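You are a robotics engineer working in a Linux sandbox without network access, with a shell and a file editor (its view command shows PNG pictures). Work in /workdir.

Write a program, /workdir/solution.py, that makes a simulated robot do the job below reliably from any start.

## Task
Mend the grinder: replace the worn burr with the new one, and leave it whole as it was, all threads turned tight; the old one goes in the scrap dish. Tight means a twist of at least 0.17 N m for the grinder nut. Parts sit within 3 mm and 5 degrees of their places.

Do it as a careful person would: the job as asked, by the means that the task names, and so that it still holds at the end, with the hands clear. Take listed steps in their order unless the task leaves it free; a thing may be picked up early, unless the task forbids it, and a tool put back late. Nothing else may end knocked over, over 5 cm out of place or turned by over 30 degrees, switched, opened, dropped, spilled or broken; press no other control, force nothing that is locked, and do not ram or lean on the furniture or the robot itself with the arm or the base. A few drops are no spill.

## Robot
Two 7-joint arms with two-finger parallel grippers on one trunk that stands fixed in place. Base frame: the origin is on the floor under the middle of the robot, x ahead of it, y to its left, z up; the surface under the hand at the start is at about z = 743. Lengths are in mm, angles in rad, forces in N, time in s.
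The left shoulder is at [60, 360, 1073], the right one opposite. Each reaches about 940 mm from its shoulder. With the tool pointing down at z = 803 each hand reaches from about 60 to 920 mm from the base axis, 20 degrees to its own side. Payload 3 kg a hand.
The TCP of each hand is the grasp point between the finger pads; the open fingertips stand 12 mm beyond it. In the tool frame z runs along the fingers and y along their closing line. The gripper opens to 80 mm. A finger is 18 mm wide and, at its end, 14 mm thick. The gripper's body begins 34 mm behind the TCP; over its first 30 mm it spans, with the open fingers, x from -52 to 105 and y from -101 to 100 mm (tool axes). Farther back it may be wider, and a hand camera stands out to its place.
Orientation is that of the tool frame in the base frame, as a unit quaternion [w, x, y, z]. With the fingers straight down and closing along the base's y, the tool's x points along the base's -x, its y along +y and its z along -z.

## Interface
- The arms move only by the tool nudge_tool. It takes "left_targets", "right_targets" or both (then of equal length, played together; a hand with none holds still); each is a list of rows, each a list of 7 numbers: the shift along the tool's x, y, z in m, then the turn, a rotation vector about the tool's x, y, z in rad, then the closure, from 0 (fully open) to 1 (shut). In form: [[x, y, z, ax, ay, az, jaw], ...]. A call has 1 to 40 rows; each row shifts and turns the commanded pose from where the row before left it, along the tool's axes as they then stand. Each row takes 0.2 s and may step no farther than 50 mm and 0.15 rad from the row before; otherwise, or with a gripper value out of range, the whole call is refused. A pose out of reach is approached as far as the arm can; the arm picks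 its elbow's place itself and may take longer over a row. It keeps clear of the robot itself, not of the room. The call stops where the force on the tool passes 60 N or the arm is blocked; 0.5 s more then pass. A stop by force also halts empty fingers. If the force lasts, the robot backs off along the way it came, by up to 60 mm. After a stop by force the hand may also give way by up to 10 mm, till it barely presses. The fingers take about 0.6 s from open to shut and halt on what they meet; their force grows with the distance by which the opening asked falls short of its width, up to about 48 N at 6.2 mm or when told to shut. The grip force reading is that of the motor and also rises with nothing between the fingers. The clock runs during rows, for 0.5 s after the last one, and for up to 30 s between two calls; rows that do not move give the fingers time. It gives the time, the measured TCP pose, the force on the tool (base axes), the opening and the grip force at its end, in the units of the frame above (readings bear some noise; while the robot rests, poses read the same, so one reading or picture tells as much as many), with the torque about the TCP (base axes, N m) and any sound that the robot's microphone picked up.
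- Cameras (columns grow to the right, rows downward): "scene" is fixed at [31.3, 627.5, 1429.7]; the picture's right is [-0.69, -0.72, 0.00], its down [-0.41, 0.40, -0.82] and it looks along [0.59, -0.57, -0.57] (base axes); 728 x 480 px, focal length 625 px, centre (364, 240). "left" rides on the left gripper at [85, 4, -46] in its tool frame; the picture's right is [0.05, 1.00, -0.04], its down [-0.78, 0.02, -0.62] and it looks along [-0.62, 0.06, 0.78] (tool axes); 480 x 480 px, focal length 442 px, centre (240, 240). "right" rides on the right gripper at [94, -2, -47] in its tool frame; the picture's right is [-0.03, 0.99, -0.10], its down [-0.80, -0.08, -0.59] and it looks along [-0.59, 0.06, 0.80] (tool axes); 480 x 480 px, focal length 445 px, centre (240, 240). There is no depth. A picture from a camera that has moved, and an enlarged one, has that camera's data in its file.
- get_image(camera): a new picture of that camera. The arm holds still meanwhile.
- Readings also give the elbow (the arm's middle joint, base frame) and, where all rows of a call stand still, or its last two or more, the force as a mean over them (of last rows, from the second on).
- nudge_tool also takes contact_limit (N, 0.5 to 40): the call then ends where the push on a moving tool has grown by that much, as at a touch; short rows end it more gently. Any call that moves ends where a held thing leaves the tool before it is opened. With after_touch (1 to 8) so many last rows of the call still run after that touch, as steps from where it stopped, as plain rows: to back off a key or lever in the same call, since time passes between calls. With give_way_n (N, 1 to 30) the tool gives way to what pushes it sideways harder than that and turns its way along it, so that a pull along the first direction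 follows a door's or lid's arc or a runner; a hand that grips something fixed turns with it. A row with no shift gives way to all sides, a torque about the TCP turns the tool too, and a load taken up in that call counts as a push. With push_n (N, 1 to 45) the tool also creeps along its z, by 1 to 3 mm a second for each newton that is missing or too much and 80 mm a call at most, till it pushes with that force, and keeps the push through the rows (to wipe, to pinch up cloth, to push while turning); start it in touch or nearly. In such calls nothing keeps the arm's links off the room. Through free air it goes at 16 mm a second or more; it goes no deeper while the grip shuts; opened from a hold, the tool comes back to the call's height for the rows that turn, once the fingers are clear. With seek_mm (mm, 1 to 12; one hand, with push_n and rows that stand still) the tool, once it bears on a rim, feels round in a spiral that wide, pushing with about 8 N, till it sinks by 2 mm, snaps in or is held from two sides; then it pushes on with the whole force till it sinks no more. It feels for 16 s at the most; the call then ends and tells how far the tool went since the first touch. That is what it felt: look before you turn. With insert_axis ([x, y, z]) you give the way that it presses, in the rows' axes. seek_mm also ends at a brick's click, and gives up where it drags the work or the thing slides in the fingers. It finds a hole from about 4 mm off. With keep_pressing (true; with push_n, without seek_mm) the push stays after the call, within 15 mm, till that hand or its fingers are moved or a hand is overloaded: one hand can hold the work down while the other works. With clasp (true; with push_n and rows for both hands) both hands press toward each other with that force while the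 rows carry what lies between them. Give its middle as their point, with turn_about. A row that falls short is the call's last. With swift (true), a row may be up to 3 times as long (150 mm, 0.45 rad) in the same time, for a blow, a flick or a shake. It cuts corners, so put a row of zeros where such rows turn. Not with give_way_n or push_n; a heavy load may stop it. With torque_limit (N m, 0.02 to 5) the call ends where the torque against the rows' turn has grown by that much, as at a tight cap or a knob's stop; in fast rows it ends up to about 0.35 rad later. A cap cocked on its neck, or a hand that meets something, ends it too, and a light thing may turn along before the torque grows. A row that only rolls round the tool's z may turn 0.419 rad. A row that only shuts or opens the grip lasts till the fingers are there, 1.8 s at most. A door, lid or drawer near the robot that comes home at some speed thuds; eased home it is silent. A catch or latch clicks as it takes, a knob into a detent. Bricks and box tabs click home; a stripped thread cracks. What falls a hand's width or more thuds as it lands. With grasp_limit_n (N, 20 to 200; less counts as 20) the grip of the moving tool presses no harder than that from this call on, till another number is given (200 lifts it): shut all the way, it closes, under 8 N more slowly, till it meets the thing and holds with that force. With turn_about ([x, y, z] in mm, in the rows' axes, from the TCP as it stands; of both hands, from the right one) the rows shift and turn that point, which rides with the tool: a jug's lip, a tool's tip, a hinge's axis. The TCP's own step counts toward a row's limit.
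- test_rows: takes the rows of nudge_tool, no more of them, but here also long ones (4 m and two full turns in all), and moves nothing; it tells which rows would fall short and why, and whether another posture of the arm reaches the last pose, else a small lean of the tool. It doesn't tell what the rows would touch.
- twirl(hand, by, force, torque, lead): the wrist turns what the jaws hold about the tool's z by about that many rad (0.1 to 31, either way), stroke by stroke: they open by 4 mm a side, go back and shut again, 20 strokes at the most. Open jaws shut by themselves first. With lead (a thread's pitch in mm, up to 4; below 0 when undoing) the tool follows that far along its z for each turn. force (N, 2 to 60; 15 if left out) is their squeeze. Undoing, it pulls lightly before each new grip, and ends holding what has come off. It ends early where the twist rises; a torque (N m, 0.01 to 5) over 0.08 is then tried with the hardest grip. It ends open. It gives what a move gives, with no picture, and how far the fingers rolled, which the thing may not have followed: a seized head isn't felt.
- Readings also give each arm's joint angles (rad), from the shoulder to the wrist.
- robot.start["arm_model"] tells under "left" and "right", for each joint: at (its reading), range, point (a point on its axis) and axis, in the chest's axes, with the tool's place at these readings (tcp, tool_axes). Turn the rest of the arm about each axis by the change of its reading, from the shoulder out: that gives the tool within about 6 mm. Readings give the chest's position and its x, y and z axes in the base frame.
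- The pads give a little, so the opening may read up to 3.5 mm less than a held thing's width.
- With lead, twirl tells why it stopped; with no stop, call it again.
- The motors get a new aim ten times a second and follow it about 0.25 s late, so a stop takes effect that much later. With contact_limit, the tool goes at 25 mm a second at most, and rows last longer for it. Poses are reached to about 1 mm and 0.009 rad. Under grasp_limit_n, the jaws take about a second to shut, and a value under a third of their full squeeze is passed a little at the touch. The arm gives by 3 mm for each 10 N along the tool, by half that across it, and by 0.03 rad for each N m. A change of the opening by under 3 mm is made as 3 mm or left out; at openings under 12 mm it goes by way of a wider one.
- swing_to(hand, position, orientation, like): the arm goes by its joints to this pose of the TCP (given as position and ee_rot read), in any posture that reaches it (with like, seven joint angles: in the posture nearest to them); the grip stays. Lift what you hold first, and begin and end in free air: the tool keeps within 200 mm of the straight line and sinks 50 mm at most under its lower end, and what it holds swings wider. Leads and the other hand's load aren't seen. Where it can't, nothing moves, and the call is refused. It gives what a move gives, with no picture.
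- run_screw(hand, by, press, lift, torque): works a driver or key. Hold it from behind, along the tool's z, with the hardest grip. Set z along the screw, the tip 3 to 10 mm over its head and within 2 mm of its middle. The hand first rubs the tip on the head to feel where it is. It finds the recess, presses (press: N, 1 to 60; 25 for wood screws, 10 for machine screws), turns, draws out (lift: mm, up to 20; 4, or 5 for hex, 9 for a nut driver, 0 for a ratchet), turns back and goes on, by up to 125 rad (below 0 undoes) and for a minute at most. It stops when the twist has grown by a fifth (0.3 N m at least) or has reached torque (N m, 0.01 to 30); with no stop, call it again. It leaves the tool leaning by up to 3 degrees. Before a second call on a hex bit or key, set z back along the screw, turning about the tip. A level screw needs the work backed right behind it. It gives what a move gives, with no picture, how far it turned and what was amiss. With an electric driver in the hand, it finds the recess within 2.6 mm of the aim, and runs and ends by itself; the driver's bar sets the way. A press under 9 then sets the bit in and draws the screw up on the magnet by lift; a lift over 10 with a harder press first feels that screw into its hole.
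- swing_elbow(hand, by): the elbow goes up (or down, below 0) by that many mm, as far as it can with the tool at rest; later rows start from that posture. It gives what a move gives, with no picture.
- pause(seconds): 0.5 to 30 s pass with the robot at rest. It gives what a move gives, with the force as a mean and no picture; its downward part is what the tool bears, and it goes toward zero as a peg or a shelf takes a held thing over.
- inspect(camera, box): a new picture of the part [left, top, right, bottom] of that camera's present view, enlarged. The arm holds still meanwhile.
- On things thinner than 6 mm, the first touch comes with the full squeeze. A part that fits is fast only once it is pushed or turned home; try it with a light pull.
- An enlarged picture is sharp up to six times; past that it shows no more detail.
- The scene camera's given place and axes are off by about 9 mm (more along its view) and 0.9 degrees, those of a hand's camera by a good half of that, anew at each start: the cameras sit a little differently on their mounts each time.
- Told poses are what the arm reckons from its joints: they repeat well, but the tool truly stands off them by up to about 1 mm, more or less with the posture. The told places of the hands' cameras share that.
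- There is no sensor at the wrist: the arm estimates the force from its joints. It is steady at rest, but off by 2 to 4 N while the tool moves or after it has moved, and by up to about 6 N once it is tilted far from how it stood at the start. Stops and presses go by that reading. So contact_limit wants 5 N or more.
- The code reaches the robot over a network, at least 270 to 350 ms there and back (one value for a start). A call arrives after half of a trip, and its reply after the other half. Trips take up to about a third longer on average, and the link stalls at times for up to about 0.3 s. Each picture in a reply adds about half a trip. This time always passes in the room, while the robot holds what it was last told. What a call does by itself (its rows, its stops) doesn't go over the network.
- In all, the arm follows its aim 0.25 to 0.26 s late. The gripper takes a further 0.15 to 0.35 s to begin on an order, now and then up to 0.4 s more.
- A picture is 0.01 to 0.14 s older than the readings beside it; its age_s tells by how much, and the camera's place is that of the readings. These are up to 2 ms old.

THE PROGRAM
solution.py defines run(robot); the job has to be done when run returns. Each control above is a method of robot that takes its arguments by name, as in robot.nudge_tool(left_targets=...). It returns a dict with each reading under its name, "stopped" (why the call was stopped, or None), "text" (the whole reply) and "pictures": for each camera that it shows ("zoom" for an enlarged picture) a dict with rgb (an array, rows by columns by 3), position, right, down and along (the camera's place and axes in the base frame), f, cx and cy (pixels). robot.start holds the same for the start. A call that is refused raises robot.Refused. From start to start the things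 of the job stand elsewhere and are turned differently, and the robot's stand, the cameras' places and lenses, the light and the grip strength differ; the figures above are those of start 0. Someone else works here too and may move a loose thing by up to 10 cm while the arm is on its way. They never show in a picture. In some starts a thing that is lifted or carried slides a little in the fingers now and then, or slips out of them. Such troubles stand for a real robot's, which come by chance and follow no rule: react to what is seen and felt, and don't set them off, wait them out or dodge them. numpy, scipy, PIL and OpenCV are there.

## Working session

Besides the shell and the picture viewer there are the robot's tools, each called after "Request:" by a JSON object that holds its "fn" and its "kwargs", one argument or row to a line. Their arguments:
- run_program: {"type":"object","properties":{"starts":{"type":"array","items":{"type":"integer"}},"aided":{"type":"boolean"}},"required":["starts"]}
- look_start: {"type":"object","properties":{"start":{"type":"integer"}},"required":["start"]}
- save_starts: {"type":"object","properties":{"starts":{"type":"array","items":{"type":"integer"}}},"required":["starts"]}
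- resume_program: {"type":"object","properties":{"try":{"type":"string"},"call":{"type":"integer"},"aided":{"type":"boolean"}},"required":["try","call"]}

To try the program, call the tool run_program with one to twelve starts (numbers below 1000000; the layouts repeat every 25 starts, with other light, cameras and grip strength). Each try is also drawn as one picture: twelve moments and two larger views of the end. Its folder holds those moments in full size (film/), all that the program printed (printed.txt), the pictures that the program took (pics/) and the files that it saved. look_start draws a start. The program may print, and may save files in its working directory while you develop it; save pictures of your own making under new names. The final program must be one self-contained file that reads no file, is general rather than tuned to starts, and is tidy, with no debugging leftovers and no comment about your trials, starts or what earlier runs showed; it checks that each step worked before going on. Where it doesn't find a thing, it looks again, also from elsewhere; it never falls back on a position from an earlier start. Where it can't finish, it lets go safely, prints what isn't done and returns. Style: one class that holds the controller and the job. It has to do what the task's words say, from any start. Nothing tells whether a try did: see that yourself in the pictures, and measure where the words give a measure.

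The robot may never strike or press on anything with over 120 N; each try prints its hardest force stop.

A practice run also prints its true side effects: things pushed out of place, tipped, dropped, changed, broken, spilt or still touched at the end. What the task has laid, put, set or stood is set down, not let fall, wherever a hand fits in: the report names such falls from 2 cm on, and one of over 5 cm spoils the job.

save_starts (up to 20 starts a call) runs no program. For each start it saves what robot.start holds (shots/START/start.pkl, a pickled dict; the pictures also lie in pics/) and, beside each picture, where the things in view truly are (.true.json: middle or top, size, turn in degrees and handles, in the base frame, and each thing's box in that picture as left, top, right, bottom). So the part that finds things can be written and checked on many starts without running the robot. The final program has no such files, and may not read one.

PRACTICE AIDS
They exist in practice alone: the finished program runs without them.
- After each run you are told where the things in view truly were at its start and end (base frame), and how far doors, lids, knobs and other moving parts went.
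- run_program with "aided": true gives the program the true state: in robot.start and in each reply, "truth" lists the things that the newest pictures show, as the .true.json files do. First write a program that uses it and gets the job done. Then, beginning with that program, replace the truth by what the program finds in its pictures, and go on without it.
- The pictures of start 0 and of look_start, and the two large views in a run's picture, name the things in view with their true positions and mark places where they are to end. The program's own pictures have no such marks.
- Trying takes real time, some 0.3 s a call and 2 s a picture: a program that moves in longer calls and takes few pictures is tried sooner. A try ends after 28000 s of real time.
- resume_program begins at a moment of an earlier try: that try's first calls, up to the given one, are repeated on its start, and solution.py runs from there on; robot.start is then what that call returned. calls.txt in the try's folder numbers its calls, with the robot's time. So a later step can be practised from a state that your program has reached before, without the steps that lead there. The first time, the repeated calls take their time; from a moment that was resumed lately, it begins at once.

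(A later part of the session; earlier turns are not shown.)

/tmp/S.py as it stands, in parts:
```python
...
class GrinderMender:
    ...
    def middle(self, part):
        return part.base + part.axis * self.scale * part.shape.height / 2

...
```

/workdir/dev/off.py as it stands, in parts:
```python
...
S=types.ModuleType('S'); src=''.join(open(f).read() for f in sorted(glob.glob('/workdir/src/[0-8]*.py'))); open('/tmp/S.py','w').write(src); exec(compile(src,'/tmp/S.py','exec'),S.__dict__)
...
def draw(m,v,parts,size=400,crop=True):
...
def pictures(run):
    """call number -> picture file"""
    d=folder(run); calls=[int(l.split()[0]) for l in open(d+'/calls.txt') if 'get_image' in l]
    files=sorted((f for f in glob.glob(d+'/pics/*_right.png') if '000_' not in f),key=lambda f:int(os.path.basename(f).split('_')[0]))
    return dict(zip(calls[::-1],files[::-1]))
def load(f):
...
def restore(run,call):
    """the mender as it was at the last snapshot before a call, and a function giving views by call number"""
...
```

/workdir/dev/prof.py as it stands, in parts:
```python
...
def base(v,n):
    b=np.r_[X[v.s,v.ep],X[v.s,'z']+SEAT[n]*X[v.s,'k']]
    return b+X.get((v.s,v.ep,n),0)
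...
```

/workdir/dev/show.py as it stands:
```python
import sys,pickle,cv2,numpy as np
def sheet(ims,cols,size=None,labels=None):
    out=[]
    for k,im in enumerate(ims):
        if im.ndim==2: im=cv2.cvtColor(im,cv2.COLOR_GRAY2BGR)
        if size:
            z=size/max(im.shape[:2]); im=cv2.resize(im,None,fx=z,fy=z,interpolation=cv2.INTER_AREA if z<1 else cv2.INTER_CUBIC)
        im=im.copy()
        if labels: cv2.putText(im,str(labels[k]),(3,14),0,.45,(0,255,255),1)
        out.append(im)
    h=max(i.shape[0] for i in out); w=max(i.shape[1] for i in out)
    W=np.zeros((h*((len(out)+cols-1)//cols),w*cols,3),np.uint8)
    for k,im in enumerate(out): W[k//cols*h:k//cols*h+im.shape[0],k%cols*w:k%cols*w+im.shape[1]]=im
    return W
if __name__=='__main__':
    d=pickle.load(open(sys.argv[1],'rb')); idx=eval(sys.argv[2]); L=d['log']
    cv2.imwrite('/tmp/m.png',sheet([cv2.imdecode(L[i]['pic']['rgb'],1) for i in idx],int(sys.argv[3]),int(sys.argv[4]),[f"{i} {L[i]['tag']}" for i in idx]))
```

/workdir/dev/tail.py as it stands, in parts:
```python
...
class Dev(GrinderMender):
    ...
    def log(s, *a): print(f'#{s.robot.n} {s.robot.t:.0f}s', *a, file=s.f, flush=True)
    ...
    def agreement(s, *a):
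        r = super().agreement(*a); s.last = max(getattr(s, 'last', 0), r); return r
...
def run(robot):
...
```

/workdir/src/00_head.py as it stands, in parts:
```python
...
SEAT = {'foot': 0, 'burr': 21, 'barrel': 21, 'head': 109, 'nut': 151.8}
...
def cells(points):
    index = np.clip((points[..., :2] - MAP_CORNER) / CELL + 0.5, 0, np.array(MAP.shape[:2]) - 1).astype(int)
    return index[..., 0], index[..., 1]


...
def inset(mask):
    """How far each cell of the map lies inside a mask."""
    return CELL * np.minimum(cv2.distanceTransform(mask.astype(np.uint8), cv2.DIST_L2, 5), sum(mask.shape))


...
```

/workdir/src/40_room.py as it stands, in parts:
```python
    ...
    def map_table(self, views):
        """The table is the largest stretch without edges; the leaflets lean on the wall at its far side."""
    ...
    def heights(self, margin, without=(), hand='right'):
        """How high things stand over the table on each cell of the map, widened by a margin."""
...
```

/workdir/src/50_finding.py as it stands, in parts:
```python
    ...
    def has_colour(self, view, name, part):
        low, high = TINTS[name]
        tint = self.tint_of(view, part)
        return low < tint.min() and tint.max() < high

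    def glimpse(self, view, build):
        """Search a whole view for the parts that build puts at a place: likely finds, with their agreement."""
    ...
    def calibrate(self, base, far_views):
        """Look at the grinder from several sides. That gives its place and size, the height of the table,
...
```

Request:
{"fn": "run_program", "kwargs": {
  "starts": [1,2,3,4,5,7,8,9,10,11,12],
  "aided": true
}}

```text
start 1: the program ran to its end; ended at 61 s after 38 calls; force stops 0; side effects: none; picture: runs/025_start1/film.png
truly, at the start (base frame, mm): grinder foot middle [500.0, -80.0, 819.0], turned -54.0 degrees; burr middle [501.0, 41.0, 757.0], turned 162.0 degrees; grinder barrel middle [500.0, -80.0, 808.0], turned -54.0 degrees; grinder head middle [500.0, -80.0, 866.0], turned -54.0 degrees; grinder nut middle [500.0, -80.0, 894.0], turned -55.0 degrees; mill scrap top [688.0, 22.0, 748.0], turned 73.0 degrees; spares dish middle [523.0, 45.0, 750.0], turned -94.0 degrees; scrap dish middle [688.0, 22.0, 750.0], turned 73.0 degrees
truly, at the end (base frame, mm): grinder foot middle [500.0, -80.0, 819.0], turned -54.0 degrees; burr middle [501.0, 41.0, 757.0], turned 162.0 degrees; grinder barrel middle [500.0, -80.0, 808.0], turned -54.0 degrees; mill scrap top [688.0, 22.0, 748.0], turned 73.0 degrees; spares dish middle [523.0, 45.0, 750.0], turned -94.0 degrees; scrap dish middle [688.0, 22.0, 750.0], turned 73.0 degrees; grinder leaflet middle [907.0, -14.0, 867.0], turned -81.0 degrees

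start 2: the program ran to its end; ended at 78 s after 49 calls; force stops 0; side effects: none; picture: runs/025_start2/film.png
truly, at the start (base frame, mm): grinder foot middle [584.0, -170.0, 817.0], turned -107.0 degrees; burr middle [371.0, -23.0, 751.0], turned 140.0 degrees; grinder barrel middle [584.0, -170.0, 805.0], turned -107.0 degrees; grinder head middle [584.0, -170.0, 866.0], turned -107.0 degrees; grinder nut middle [584.0, -170.0, 894.0], turned -107.0 degrees; mill scrap top [593.0, -24.0, 741.0], turned -140.0 degrees; scrap dish middle [593.0, -24.0, 743.0], turned -140.0 degrees
truly, at the end (base frame, mm): grinder foot middle [584.0, -170.0, 817.0], turned -107.0 degrees; burr middle [371.0, -23.0, 751.0], turned 140.0 degrees; grinder barrel middle [584.0, -170.0, 805.0], turned -107.0 degrees; mill scrap top [593.0, -24.0, 741.0], turned -140.0 degrees; box leaflet middle [784.0, -618.0, 864.0], turned -101.0 degrees
Traceback (most recent call last):
  File "solution.py", line 1311, in run
    if 'RESUME' in globals(): RESUME(m)
                              ~~~~~~^^^
  File "solution.py", line 1324, in RESUME
    if k not in m.dishes: m.find_dish(k)
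                          ~~~~~~~~~~~^^^
  File "solution.py", line 739, in find_dish
    raise RuntimeError(f'the {name} was not found')
RuntimeError: the scrap dish was not found

start 3: the program ran to its end; ended at 118 s after 74 calls; force stops 0; side effects: none; picture: runs/025_start3/film.png
truly, at the start (base frame, mm): grinder foot middle [531.0, -129.0, 831.0], turned -122.0 degrees; burr middle [455.0, 15.0, 763.0], turned 172.0 degrees; grinder barrel middle [531.0, -129.0, 819.0], turned -122.0 degrees; grinder head middle [531.0, -129.0, 881.0], turned -122.0 degrees; grinder nut middle [531.0, -129.0, 911.0], turned -122.0 degrees; mill scrap top [695.0, -181.0, 753.0], turned -69.0 degrees
truly, at the end (base frame, mm): grinder foot middle [531.0, -129.0, 831.0], turned -122.0 degrees; burr middle [455.0, 15.0, 763.0], turned 172.0 degrees; grinder barrel middle [531.0, -129.0, 819.0], turned -122.0 degrees; grinder head middle [531.0, -129.0, 881.0], turned -122.0 degrees; grinder nut middle [531.0, -129.0, 911.0], turned -122.0 degrees; mill scrap top [695.0, -181.0, 753.0], turned -69.0 degrees; spares dish middle [484.0, 18.0, 755.0], turned -106.0 degrees; scrap dish middle [695.0, -181.0, 755.0], turned -69.0 degrees

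start 4: the program ran to its end; ended at 69 s after 43 calls; force stops 0; side effects: none; picture: runs/025_start4/film.png
truly, at the start (base frame, mm): grinder foot middle [585.0, -84.0, 828.0], turned -28.0 degrees; burr middle [422.0, -8.0, 762.0], turned 58.0 degrees; grinder barrel middle [585.0, -84.0, 817.0], turned -28.0 degrees; grinder head middle [585.0, -84.0, 877.0], turned -28.0 degrees; grinder nut middle [585.0, -84.0, 906.0], turned -173.0 degrees; mill scrap top [686.0, 59.0, 753.0], turned -60.0 degrees; grinder leaflet middle [879.0, 78.0, 875.0], turned -57.0 degrees; scrap dish middle [686.0, 59.0, 755.0], turned -60.0 degrees
truly, at the end (base frame, mm): grinder foot middle [585.0, -84.0, 828.0], turned -28.0 degrees; burr middle [422.0, -8.0, 762.0], turned 58.0 degrees; grinder barrel middle [585.0, -84.0, 817.0], turned -28.0 degrees; grinder head middle [585.0, -84.0, 877.0], turned -28.0 degrees; grinder nut middle [585.0, -84.0, 906.0], turned -173.0 degrees; mill scrap top [686.0, 59.0, 753.0], turned -60.0 degrees; spares dish middle [439.0, 5.0, 755.0], turned -62.0 degrees; scrap dish middle [686.0, 59.0, 755.0], turned -60.0 degrees

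start 5: the program ran to its end; ended at 66 s after 38 calls; force stops 0; side effects: none; picture: runs/025_start5/film.png
truly, at the start (base frame, mm): grinder foot middle [433.0, 46.0, 815.0], turned -160.0 degrees; burr middle [427.0, 172.0, 753.0], turned -108.0 degrees; grinder barrel middle [433.0, 46.0, 804.0], turned -160.0 degrees; grinder head middle [433.0, 46.0, 862.0], turned -160.0 degrees; grinder nut middle [433.0, 46.0, 891.0], turned 86.0 degrees; mill scrap top [581.0, 90.0, 744.0], turned -50.0 degrees; scrap dish middle [581.0, 90.0, 746.0], turned -50.0 degrees; grinder leaflet middle [856.0, 122.0, 877.0], turned -80.0 degrees; spares dish middle [417.0, 159.0, 746.0], turned -68.0 degrees
truly, at the end (base frame, mm): grinder foot middle [433.0, 46.0, 815.0], turned -160.0 degrees; burr middle [427.0, 172.0, 753.0], turned -108.0 degrees; grinder barrel middle [433.0, 46.0, 804.0], turned -160.0 degrees; grinder head middle [433.0, 46.0, 862.0], turned -160.0 degrees; grinder nut middle [433.0, 46.0, 891.0], turned 86.0 degrees; mill scrap top [581.0, 90.0, 744.0], turned -50.0 degrees; spares dish middle [417.0, 159.0, 746.0], turned -68.0 degrees; scrap dish middle [581.0, 90.0, 746.0], turned -50.0 degrees; grinder leaflet middle [856.0, 122.0, 877.0], turned -80.0 degrees

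start 7: the program ran to its end; ended at 60 s after 38 calls; force stops 0; side effects: none; picture: runs/025_start7/film.png
truly, at the start (base frame, mm): grinder foot middle [477.0, 57.0, 824.0], turned -114.0 degrees; burr middle [317.0, 22.0, 761.0], turned -19.0 degrees; grinder barrel middle [477.0, 57.0, 813.0], turned -114.0 degrees; grinder head middle [477.0, 57.0, 871.0], turned -114.0 degrees; grinder nut middle [477.0, 57.0, 900.0], turned 96.0 degrees; mill scrap top [515.0, 201.0, 752.0], turned -75.0 degrees; scrap dish middle [515.0, 201.0, 754.0], turned -75.0 degrees
truly, at the end (base frame, mm): grinder foot middle [477.0, 57.0, 824.0], turned -114.0 degrees; burr middle [317.0, 22.0, 761.0], turned -19.0 degrees; grinder barrel middle [477.0, 57.0, 813.0], turned -114.0 degrees; grinder head middle [477.0, 57.0, 871.0], turned -114.0 degrees; grinder nut middle [477.0, 57.0, 900.0], turned 96.0 degrees; mill scrap top [515.0, 201.0, 752.0], turned -75.0 degrees; spares dish middle [346.0, 26.0, 754.0], turned -81.0 degrees; scrap dish middle [515.0, 201.0, 754.0], turned -75.0 degrees; grinder leaflet middle [779.0, 107.0, 879.0], turned -84.0 degrees

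start 8: the program ran to its end; ended at 70 s after 43 calls; force stops 0; side effects: none; picture: runs/025_start8/film.png
truly, at the start (base frame, mm): grinder foot middle [435.0, -60.0, 827.0], turned -118.0 degrees; burr middle [350.0, 141.0, 761.0], turned -74.0 degrees; grinder barrel middle [435.0, -60.0, 815.0], turned -118.0 degrees; grinder head middle [435.0, -60.0, 876.0], turned -118.0 degrees; grinder nut middle [435.0, -60.0, 906.0], turned 31.0 degrees; mill scrap top [535.0, 123.0, 752.0], turned -95.0 degrees; box leaflet middle [762.0, -432.0, 885.0], turned -93.0 degrees; grinder leaflet middle [809.0, 5.0, 885.0], turned -92.0 degrees; scrap dish middle [535.0, 123.0, 754.0], turned -95.0 degrees
truly, at the end (base frame, mm): grinder foot middle [435.0, -60.0, 827.0], turned -118.0 degrees; burr middle [350.0, 141.0, 761.0], turned -74.0 degrees; grinder barrel middle [435.0, -60.0, 815.0], turned -118.0 degrees; grinder head middle [435.0, -60.0, 876.0], turned -118.0 degrees; grinder nut middle [435.0, -60.0, 906.0], turned 31.0 degrees; mill scrap top [535.0, 123.0, 752.0], turned -95.0 degrees; spares dish middle [357.0, 114.0, 754.0], turned -99.0 degrees; scrap dish middle [535.0, 123.0, 754.0], turned -95.0 degrees

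start 9: the program ran to its end; ended at 63 s after 38 calls; force stops 0; side effects: none; picture: runs/025_start9/film.png
truly, at the start (base frame, mm): grinder foot middle [658.0, -89.0, 814.0], turned -34.0 degrees; burr middle [565.0, 49.0, 749.0], turned -24.0 degrees; grinder barrel middle [658.0, -89.0, 802.0], turned -34.0 degrees; grinder head middle [658.0, -89.0, 862.0], turned -34.0 degrees; grinder nut middle [658.0, -89.0, 891.0], turned -34.0 degrees; mill scrap top [773.0, 24.0, 740.0], turned -73.0 degrees; spares dish middle [570.0, 35.0, 742.0], turned -69.0 degrees
truly, at the end (base frame, mm): grinder foot middle [658.0, -89.0, 814.0], turned -34.0 degrees; burr middle [565.0, 49.0, 749.0], turned -24.0 degrees; grinder barrel middle [658.0, -89.0, 802.0], turned -34.0 degrees; mill scrap top [773.0, 24.0, 740.0], turned -73.0 degrees; spares dish middle [570.0, 35.0, 742.0], turned -69.0 degrees; scrap dish middle [773.0, 24.0, 742.0], turned -73.0 degrees

start 10: the program ran to its end; ended at 81 s after 55 calls; force stops 0; side effects: none; picture: runs/025_start10/film.png
truly, at the start (base frame, mm): grinder foot middle [501.0, 32.0, 825.0], turned -81.0 degrees; burr middle [401.0, 138.0, 760.0], turned -119.0 degrees; grinder barrel middle [501.0, 32.0, 813.0], turned -81.0 degrees; grinder head middle [501.0, 32.0, 873.0], turned -81.0 degrees; grinder nut middle [501.0, 32.0, 903.0], turned -163.0 degrees; mill scrap top [558.0, 223.0, 750.0], turned 105.0 degrees; scrap dish middle [558.0, 223.0, 752.0], turned 105.0 degrees; spares dish middle [424.0, 132.0, 752.0], turned -66.0 degrees; grinder leaflet middle [860.0, 222.0, 884.0], turned -78.0 degrees
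truly, at the end (base frame, mm): grinder foot middle [501.0, 32.0, 825.0], turned -81.0 degrees; burr middle [401.0, 138.0, 760.0], turned -119.0 degrees; grinder barrel middle [501.0, 32.0, 813.0], turned -81.0 degrees; grinder head middle [501.0, 32.0, 873.0], turned -81.0 degrees; grinder nut middle [501.0, 32.0, 903.0], turned -163.0 degrees; mill scrap top [558.0, 223.0, 750.0], turned 105.0 degrees; spares dish middle [424.0, 132.0, 752.0], turned -66.0 degrees; scrap dish middle [558.0, 223.0, 752.0], turned 105.0 degrees; grinder leaflet middle [860.0, 222.0, 884.0], turned -78.0 degrees

start 11: the program ran to its end; ended at 66 s after 38 calls; force stops 0; side effects: none; picture: runs/025_start11/film.png
truly, at the start (base frame, mm): grinder foot middle [514.0, -139.0, 813.0], turned -116.0 degrees; burr middle [385.0, -16.0, 744.0], turned -72.0 degrees; grinder barrel middle [514.0, -139.0, 801.0], turned -116.0 degrees; grinder head middle [514.0, -139.0, 864.0], turned -116.0 degrees; grinder nut middle [514.0, -139.0, 895.0], turned 177.0 degrees; mill scrap top [552.0, 15.0, 734.0], turned -97.0 degrees
truly, at the end (base frame, mm): grinder foot middle [514.0, -139.0, 813.0], turned -116.0 degrees; burr middle [385.0, -16.0, 744.0], turned -72.0 degrees; grinder barrel middle [514.0, -139.0, 801.0], turned -116.0 degrees; grinder head middle [514.0, -139.0, 864.0], turned -116.0 degrees; mill scrap top [552.0, 15.0, 734.0], turned -97.0 degrees; spares dish middle [412.0, -21.0, 736.0], turned -107.0 degrees; scrap dish middle [552.0, 15.0, 736.0], turned -97.0 degrees

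start 12: the program ran to its end; ended at 60 s after 38 calls; force stops 0; side effects: none; picture: runs/025_start12/film.png
truly, at the start (base frame, mm): grinder foot middle [513.0, 28.0, 818.0], turned -41.0 degrees; burr middle [336.0, 95.0, 751.0], turned -8.0 degrees; grinder barrel middle [513.0, 28.0, 806.0], turned -41.0 degrees; grinder head middle [513.0, 28.0, 868.0], turned -41.0 degrees; grinder nut middle [513.0, 28.0, 897.0], turned -41.0 degrees; mill scrap top [521.0, 143.0, 742.0], turned -74.0 degrees; scrap dish middle [521.0, 143.0, 744.0], turned -74.0 degrees; box leaflet middle [913.0, -312.0, 874.0], turned -78.0 degrees; grinder leaflet middle [825.0, 114.0, 874.0], turned -78.0 degrees; spares dish middle [347.0, 82.0, 744.0], turned -67.0 degrees
truly, at the end (base frame, mm): grinder foot middle [513.0, 28.0, 818.0], turned -41.0 degrees; burr middle [336.0, 95.0, 751.0], turned -8.0 degrees; grinder barrel middle [513.0, 28.0, 806.0], turned -41.0 degrees; grinder head middle [513.0, 28.0, 868.0], turned -41.0 degrees; grinder nut middle [513.0, 28.0, 897.0], turned -41.0 degrees; mill scrap top [521.0, 143.0, 742.0], turned -74.0 degrees; spares dish middle [347.0, 82.0, 744.0], turned -67.0 degrees; scrap dish middle [521.0, 143.0, 744.0], turned -74.0 degrees
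```

```bash
cd /workdir; cat > dev/keep.sh <<'E'
#!/bin/sh
# keep.sh 025 : copy a run's logs and pictures to data/
cd /workdir; for d in runs/$1_start*; do s=${d##*start}; mkdir -p data/r$1/$s; cp -r $d/pics $d/calls.txt $d/log.txt $d/state.pkl $d/printed.txt data/r$1/$s/ 2>/dev/null; done
E
chmod +x dev/keep.sh; dev/keep.sh 025; for s in 1 2 3 4 5 7 8 9 10 11 12; do echo "$s $(grep -E 'RES |calibrate -> False|find new|confirm' runs/025_start$s/log.txt | sed -E 's/array//g; s/ +/ /g; s/(new burr|foot) \[[^]]*\]//g; s/truetilt 0//; s/ dish//g; s/([0-9]\.[0-9])[0-9]+/\1/g' | tr '\n' ' ' | cut -c1-260)"; done; python - <<'E'
import sys; sys.path.insert(0,'/workdir/dev')
from off import *
ims=[];L=[1,2,3,4,5,7,8,9,10,11,12]
for s in L:
    m,V=restore(f'025_start{s}',999)
    h=m.heights(2); ims.append(np.dstack([m.top*90,m.top*90,np.clip(h*12,0,255)]).astype(np.uint8)[::-1,::-1].copy())
cv2.imwrite('/tmp/m.png',sheet(ims,4,300,L))
P=pictures('025_start2'); Q=pictures('025_start3')
cv2.imwrite('/tmp/n.png',sheet([cv2.imread(f) for f in list(P.values())[:5]+list(Q.values())[:10]],5,260,list(P)[:5]+list(Q)[:10]))
E
```

```text
1 #28 41s RESes {'scrap': ([-0.5, -0.9]), 'spares': ([-0.4, -1.3])}  tilt 0 err [ 0.8 -0.6 0.4]  table err -0.7 yaw 9.0 #38 61s confirm new burr ->  tilt 2 err [ 1.3 -1.1 -0.4]  #38 61s find new burr ->  tilt 2 err [ 1.3 -1.1 -0.4]  
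2 #28 45s RESes {'spares': ([ 0.4, -3.2])}  tilt 0 err [-0.3 -0.9 -0.7]  table err -0.3 yaw -5.0 
3 #28 40s calibrate -> False #64 98s RESes {'scrap': ([-2.7, -0.8]), 'spares': ([-0.3, -1.5])}  tilt 0 err [ 0.1 0.5 -1.7]  table err -1.3 yaw -6.0 #74 118s confirm new burr ->  tilt 1 err [ 0.4 -0.1 0.4]  #74 118s find new burr ->  tilt 1 err [ 0.4 -0.1 0.4]  
4 #28 42s RESes {'spares': ([-0.2, -0.3])}  tilt 0 err [-0.3 0.0 0.3]  table err 0.2 yaw 33.0 #43 68s confirm new burr ->  tilt 2 err [0.1 0.5 0.5]  #43 68s find new burr ->  tilt 2 err [0.1 0.5 0.5]  
5 #28 43s RESes {'scrap': ([-1.3, -0.2]), 'spares': ([ 0.9, -1.8])}  tilt 0 err [-0.3 0.2 0.3]  table err -0.9 yaw 10.0 #38 65s confirm new burr ->  tilt 1 err [-0.5 -0.4 -0.2]  #38 65s find new burr ->  tilt 1 err [-0.5 -0.4 -0.2]  
7 #28 39s RESes {'scrap': ([-0.8, -2.5]), 'spares': ([0.8, 0.7])}  tilt 0 err [0.7 0.4 1.4]  table err 0.3 yaw 6.0 #38 60s confirm new burr ->  tilt 2 err [0.4 0.4 0.8]  #38 60s find new burr ->  tilt 2 err [0.4 0.4 0.8]  
8 #28 42s RESes {'spares': ([ 7.2, -2.0])}  tilt 0 err [-0.2 -0.0 -0.5]  table err -0.9 yaw -2.0 #43 70s confirm new burr ->  tilt 2 err [-0.8 0.1 -0.3]  #43 70s find new burr ->  tilt 2 err [-0.8 0.1 -0.3]  
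9 #28 41s RESes {'scrap': ([-2.8, -1.6]), 'spares': ([-1.9, -1.1])}  tilt 0 err [-0.6 0.5 -0.9]  table err -1.0 yaw None #38 62s confirm new burr ->  tilt 2 err [-0.4 -0.5 -0.2]  #38 62s find new burr ->  tilt 2 err [-0.4 -0.5 -0.2]  
10 #28 40s RESes {'spares': ([ 1.2, -2.8])}  tilt 0 err [ 0.3 -0.7 0.1]  table err -0.3 yaw 12.0 #55 80s confirm new burr ->  tilt 2 err [ 0.2 -0.2 -0.6]  #55 80s find new burr ->  tilt 2 err [ 0.2 -0.2 -0.6]  
11 #28 44s RESes {'scrap': ([-1.0, -0.1]), 'spares': ([ 6.7, -2.1])}  tilt 0 err [-0.1 -0.5 -0.4]  table err -1.0 yaw 6.0 #38 65s confirm new burr ->  tilt 2 err [-0.6 0.3 -0.0]  #38 65s find new burr ->  tilt 2 err [-0.6 0.3 -0.0]  
12 #28 39s RESes {'scrap': ([ 0.1, -0.7]), 'spares': ([0.5, 0.1])}  tilt 0 err [0.8 1.0 0.5]  table err -0.0 yaw 12.0 #38 59s confirm new burr ->  tilt 2 err [0.8 0.7 0.9]  #38 59s find new burr ->  tilt 2 err [0.8 0.7 0.9]  
```

View /tmp/m.png

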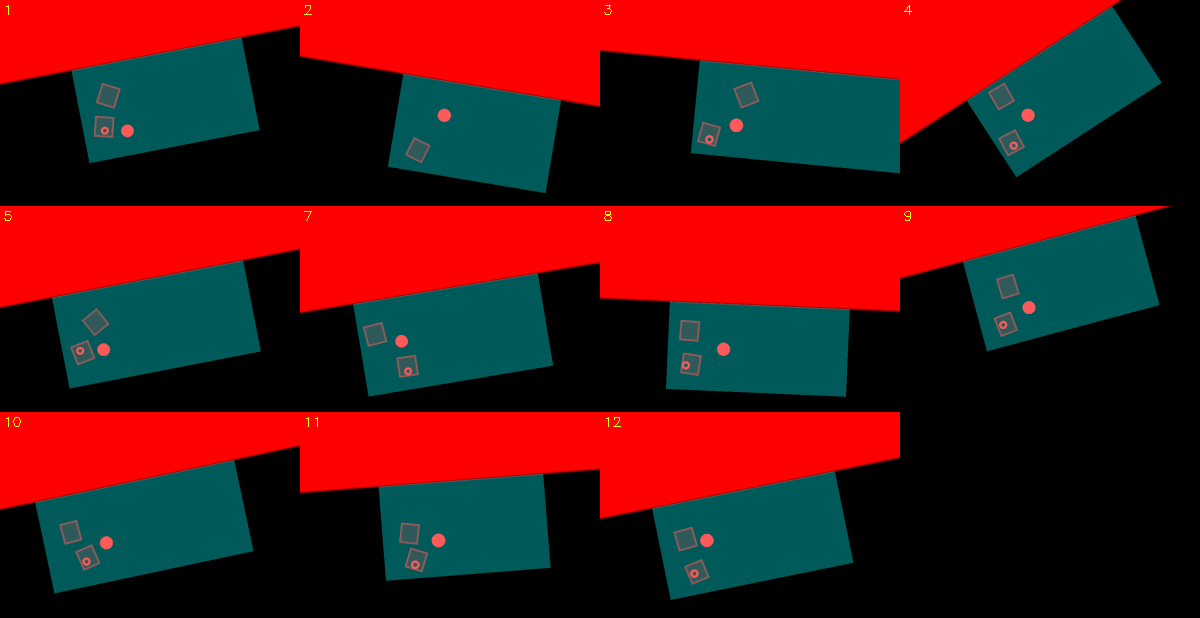

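View /tmp/n.png

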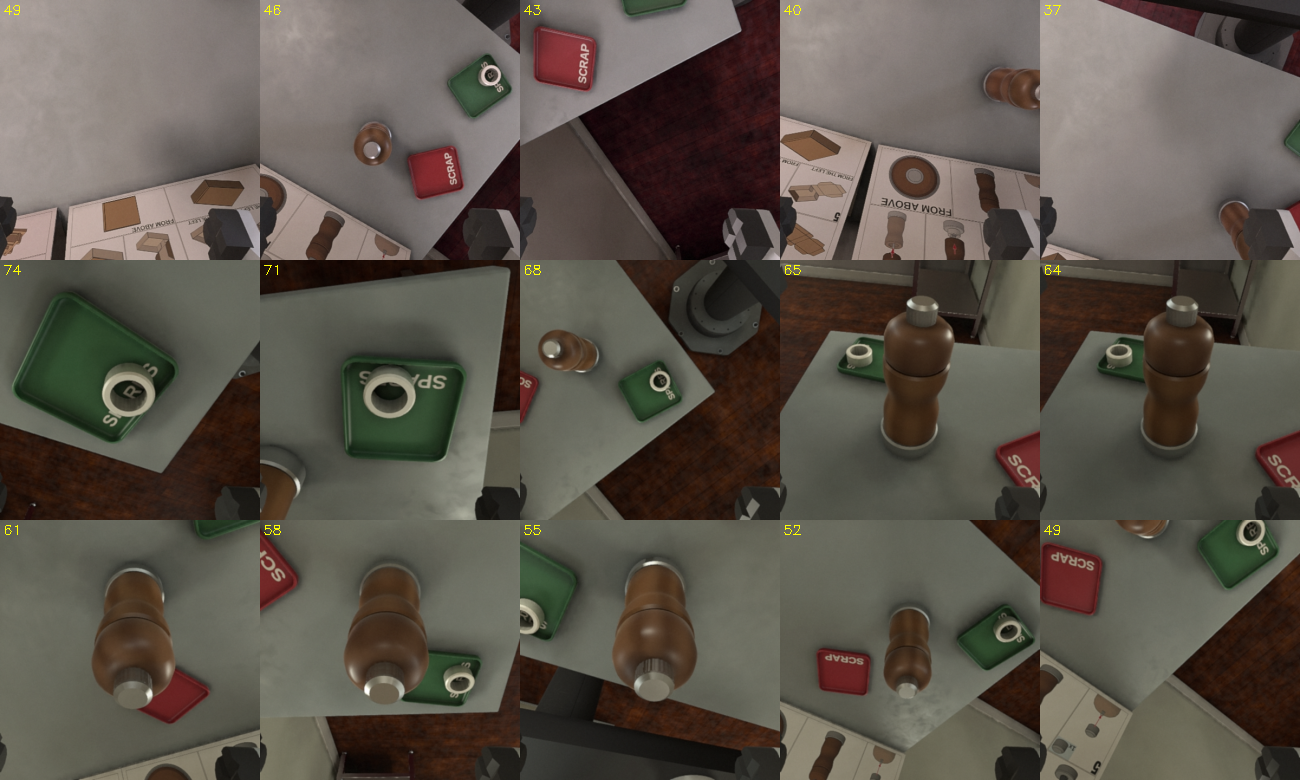

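```bash
cd /workdir; sed -i 's/return dict(zip(calls\[::-1\],files\[::-1\]))/return dict(sorted(zip(calls[::-1],files[::-1])))/' dev/off.py; cat > dev/cal.py <<'E'
import sys; sys.path.insert(0,'/workdir/dev')
from off import *
def cal(run,ims=None):
    m,V=restore(run,0); ks=list(pictures(run)); far=[V(k) for k in ks[:4]]; near=[V(k) for k in ks[4:9]]; it=iter(near)
    m.look_at=lambda *a: next(it); m.map_table(far)
    finds=[(a,p) for v in far for a,p in m.glimpse(v,m.whole_grinder) if m.has_colour(v,'barrel',p[1]) and S.inset(~m.top)[S.cells(p[0].base)]<20]
    a,p=max(finds,key=S.RATING); wrong=max([b for b,q in finds if np.linalg.norm(q[0].base-p[0].base)>40],default=0)
    fit=m.fit; got={}
    def f(views,parts,*x,**k):
        fit(views,parts,*x,**k); got['s']=f"ag {np.array([m.agreement(v,parts) for v in near])} err {np.array([np.abs(v.error).max() for v in views]).round(1)} eye {(m.eye_at-m.mount[0]).round(1)} sc {m.scale:.3f} z {parts[0].base[2]:.1f} "+str(np.array([m.middle(q)[2]-parts[0].base[2]-m.scale*(S.SEAT[q.kind]+q.shape.height/2) for q in parts[1:]]).round(1))
        if ims is not None: ims[:]=[draw(m,v,parts,420) for v in near]
    m.fit=f; ok=m.calibrate(p[0].base,far); print(run[-7:],f'{a:.2f}/{wrong:.2f}',ok,got.get('s'))
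if __name__=='__main__':
    ims=[]
    for r in sys.argv[1:]: cal(r,ims)
    cv2.imwrite('/tmp/m.png',sheet(ims[1:],4))
E
python dev/cal.py data/r025/{1,2,4,5,7,8} > /tmp/a.txt & python dev/cal.py data/r025/{9,10,11,12} data/r023/{0,6,13} data/r025/3; wait; cat /tmp/a.txt; python dev/cal.py data/r025/3 >/dev/null
```

```text
/r025/9 0.46/0.00 True ag [0.6  0.53 0.58 0.61 0.57] err [0.1 0.  0.1 0.1 0.  0.1] eye [ 0.7  2.7 -3. ] sc 0.972 z 735.0 [-0.  -0.1  0.2]
r025/10 0.55/0.18 True ag [0.6  0.75 0.68 0.75 0.64] err [0.1 0.2 0.1 0.1 0.3 0.1 0.1] eye [1.3 0.7 5.3] sc 0.977 z 746.6 [-0.4 -0.4  1. ]
r025/11 0.59/0.00 True ag [0.66 0.77 0.75 0.78 0.67] err [0.1 0.1 0.1 0.1 0.2 0.2 0.1] eye [0.5 5.5 5. ] sc 1.028 z 729.9 [-0.1 -0.2  0.5]
r025/12 0.60/0.16 True ag [0.65 0.79 0.76 0.76 0.66] err [0.2 0.1 0.1 0.2 0.2 0.1 0. ] eye [-4.9 -3.1 -1.4] sc 1.002 z 738.0 [-0.  -0.1  0.1]
/r023/0 0.61/0.00 True ag [0.68 0.81 0.76 0.77 0.72] err [0.1 0.1 0.2 0.2 0.1 0.1] eye [ 2.2 -6.3  3. ] sc 0.981 z 742.6 [-0.3 -0.3  0.6]
/r023/6 0.42/0.00 True ag [0.66 0.78 0.75 0.78 0.66] err [0.  0.4 0.1 0.4 0.8 0.1] eye [0.9 3.9 0.5] sc 0.956 z 744.8 [-0.1  0.2 -0.1]
r023/13 0.52/0.19 True ag [0.68 0.81 0.76 0.8  0.67] err [0.2 0.2 0.1 0.1 0.3 0.1 0.1] eye [-4.7  1.2  8.8] sc 0.996 z 747.7 [-0.  -0.   0.1]
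/r025/3 0.43/0.00 False ag [0.52 0.58 0.54 0.46 0.53] err [0.1 0.2 0.1 0.3 0.3 0.1 0.1] eye [-9.7 -0.3  3. ] sc 1.013 z 747.3 [ 0.1 -0.2 -0.1]
/r025/1 0.57/0.14 True ag [0.68 0.78 0.73 0.72 0.66] err [0.1 0.1 0.1 0.  0.1 0.1] eye [-2.4  2.  -1.3] sc 0.947 z 743.3 [-0.2 -0.1  0.4]
/r025/2 0.56/0.00 True ag [0.66 0.8  0.77 0.68 0.63] err [0.2 0.1 0.1 0.2 0.3 0. ] eye [-2.   0.  -3.3] sc 0.990 z 736.7 [-0.  -0.   0.2]
/r025/4 0.61/0.13 True ag [0.71 0.78 0.78 0.8  0.75] err [0.1 0.1 0.  0.1 0.1 0.1] eye [-0.9  2.6  5.8] sc 0.983 z 749.3 [-0.1 -0.3  0.4]
/r025/5 0.51/0.00 True ag [0.54 0.7  0.7  0.7  0.6 ] err [0.1 0.1 0.1 0.1 0.1 0.2] eye [-4.  -1.1  0.6] sc 0.949 z 739.1 [-0.2 -0.3  0.6]
/r025/7 0.49/0.10 True ag [0.7  0.8  0.82 0.77 0.66] err [0.3 0.1 0.1 0.2 0.2 0.1 0.1] eye [-3.3  9.4  1.2] sc 0.947 z 749.3 [-0.4 -0.3  0.8]
/r025/8 0.66/0.17 True ag [0.72 0.85 0.83 0.8  0.7 ] err [0.1 0.1 0.1 0.1 0.1 0.1] eye [-7.  -0.9  4.8] sc 0.988 z 747.1 [-0.3 -0.4  0.7]
```

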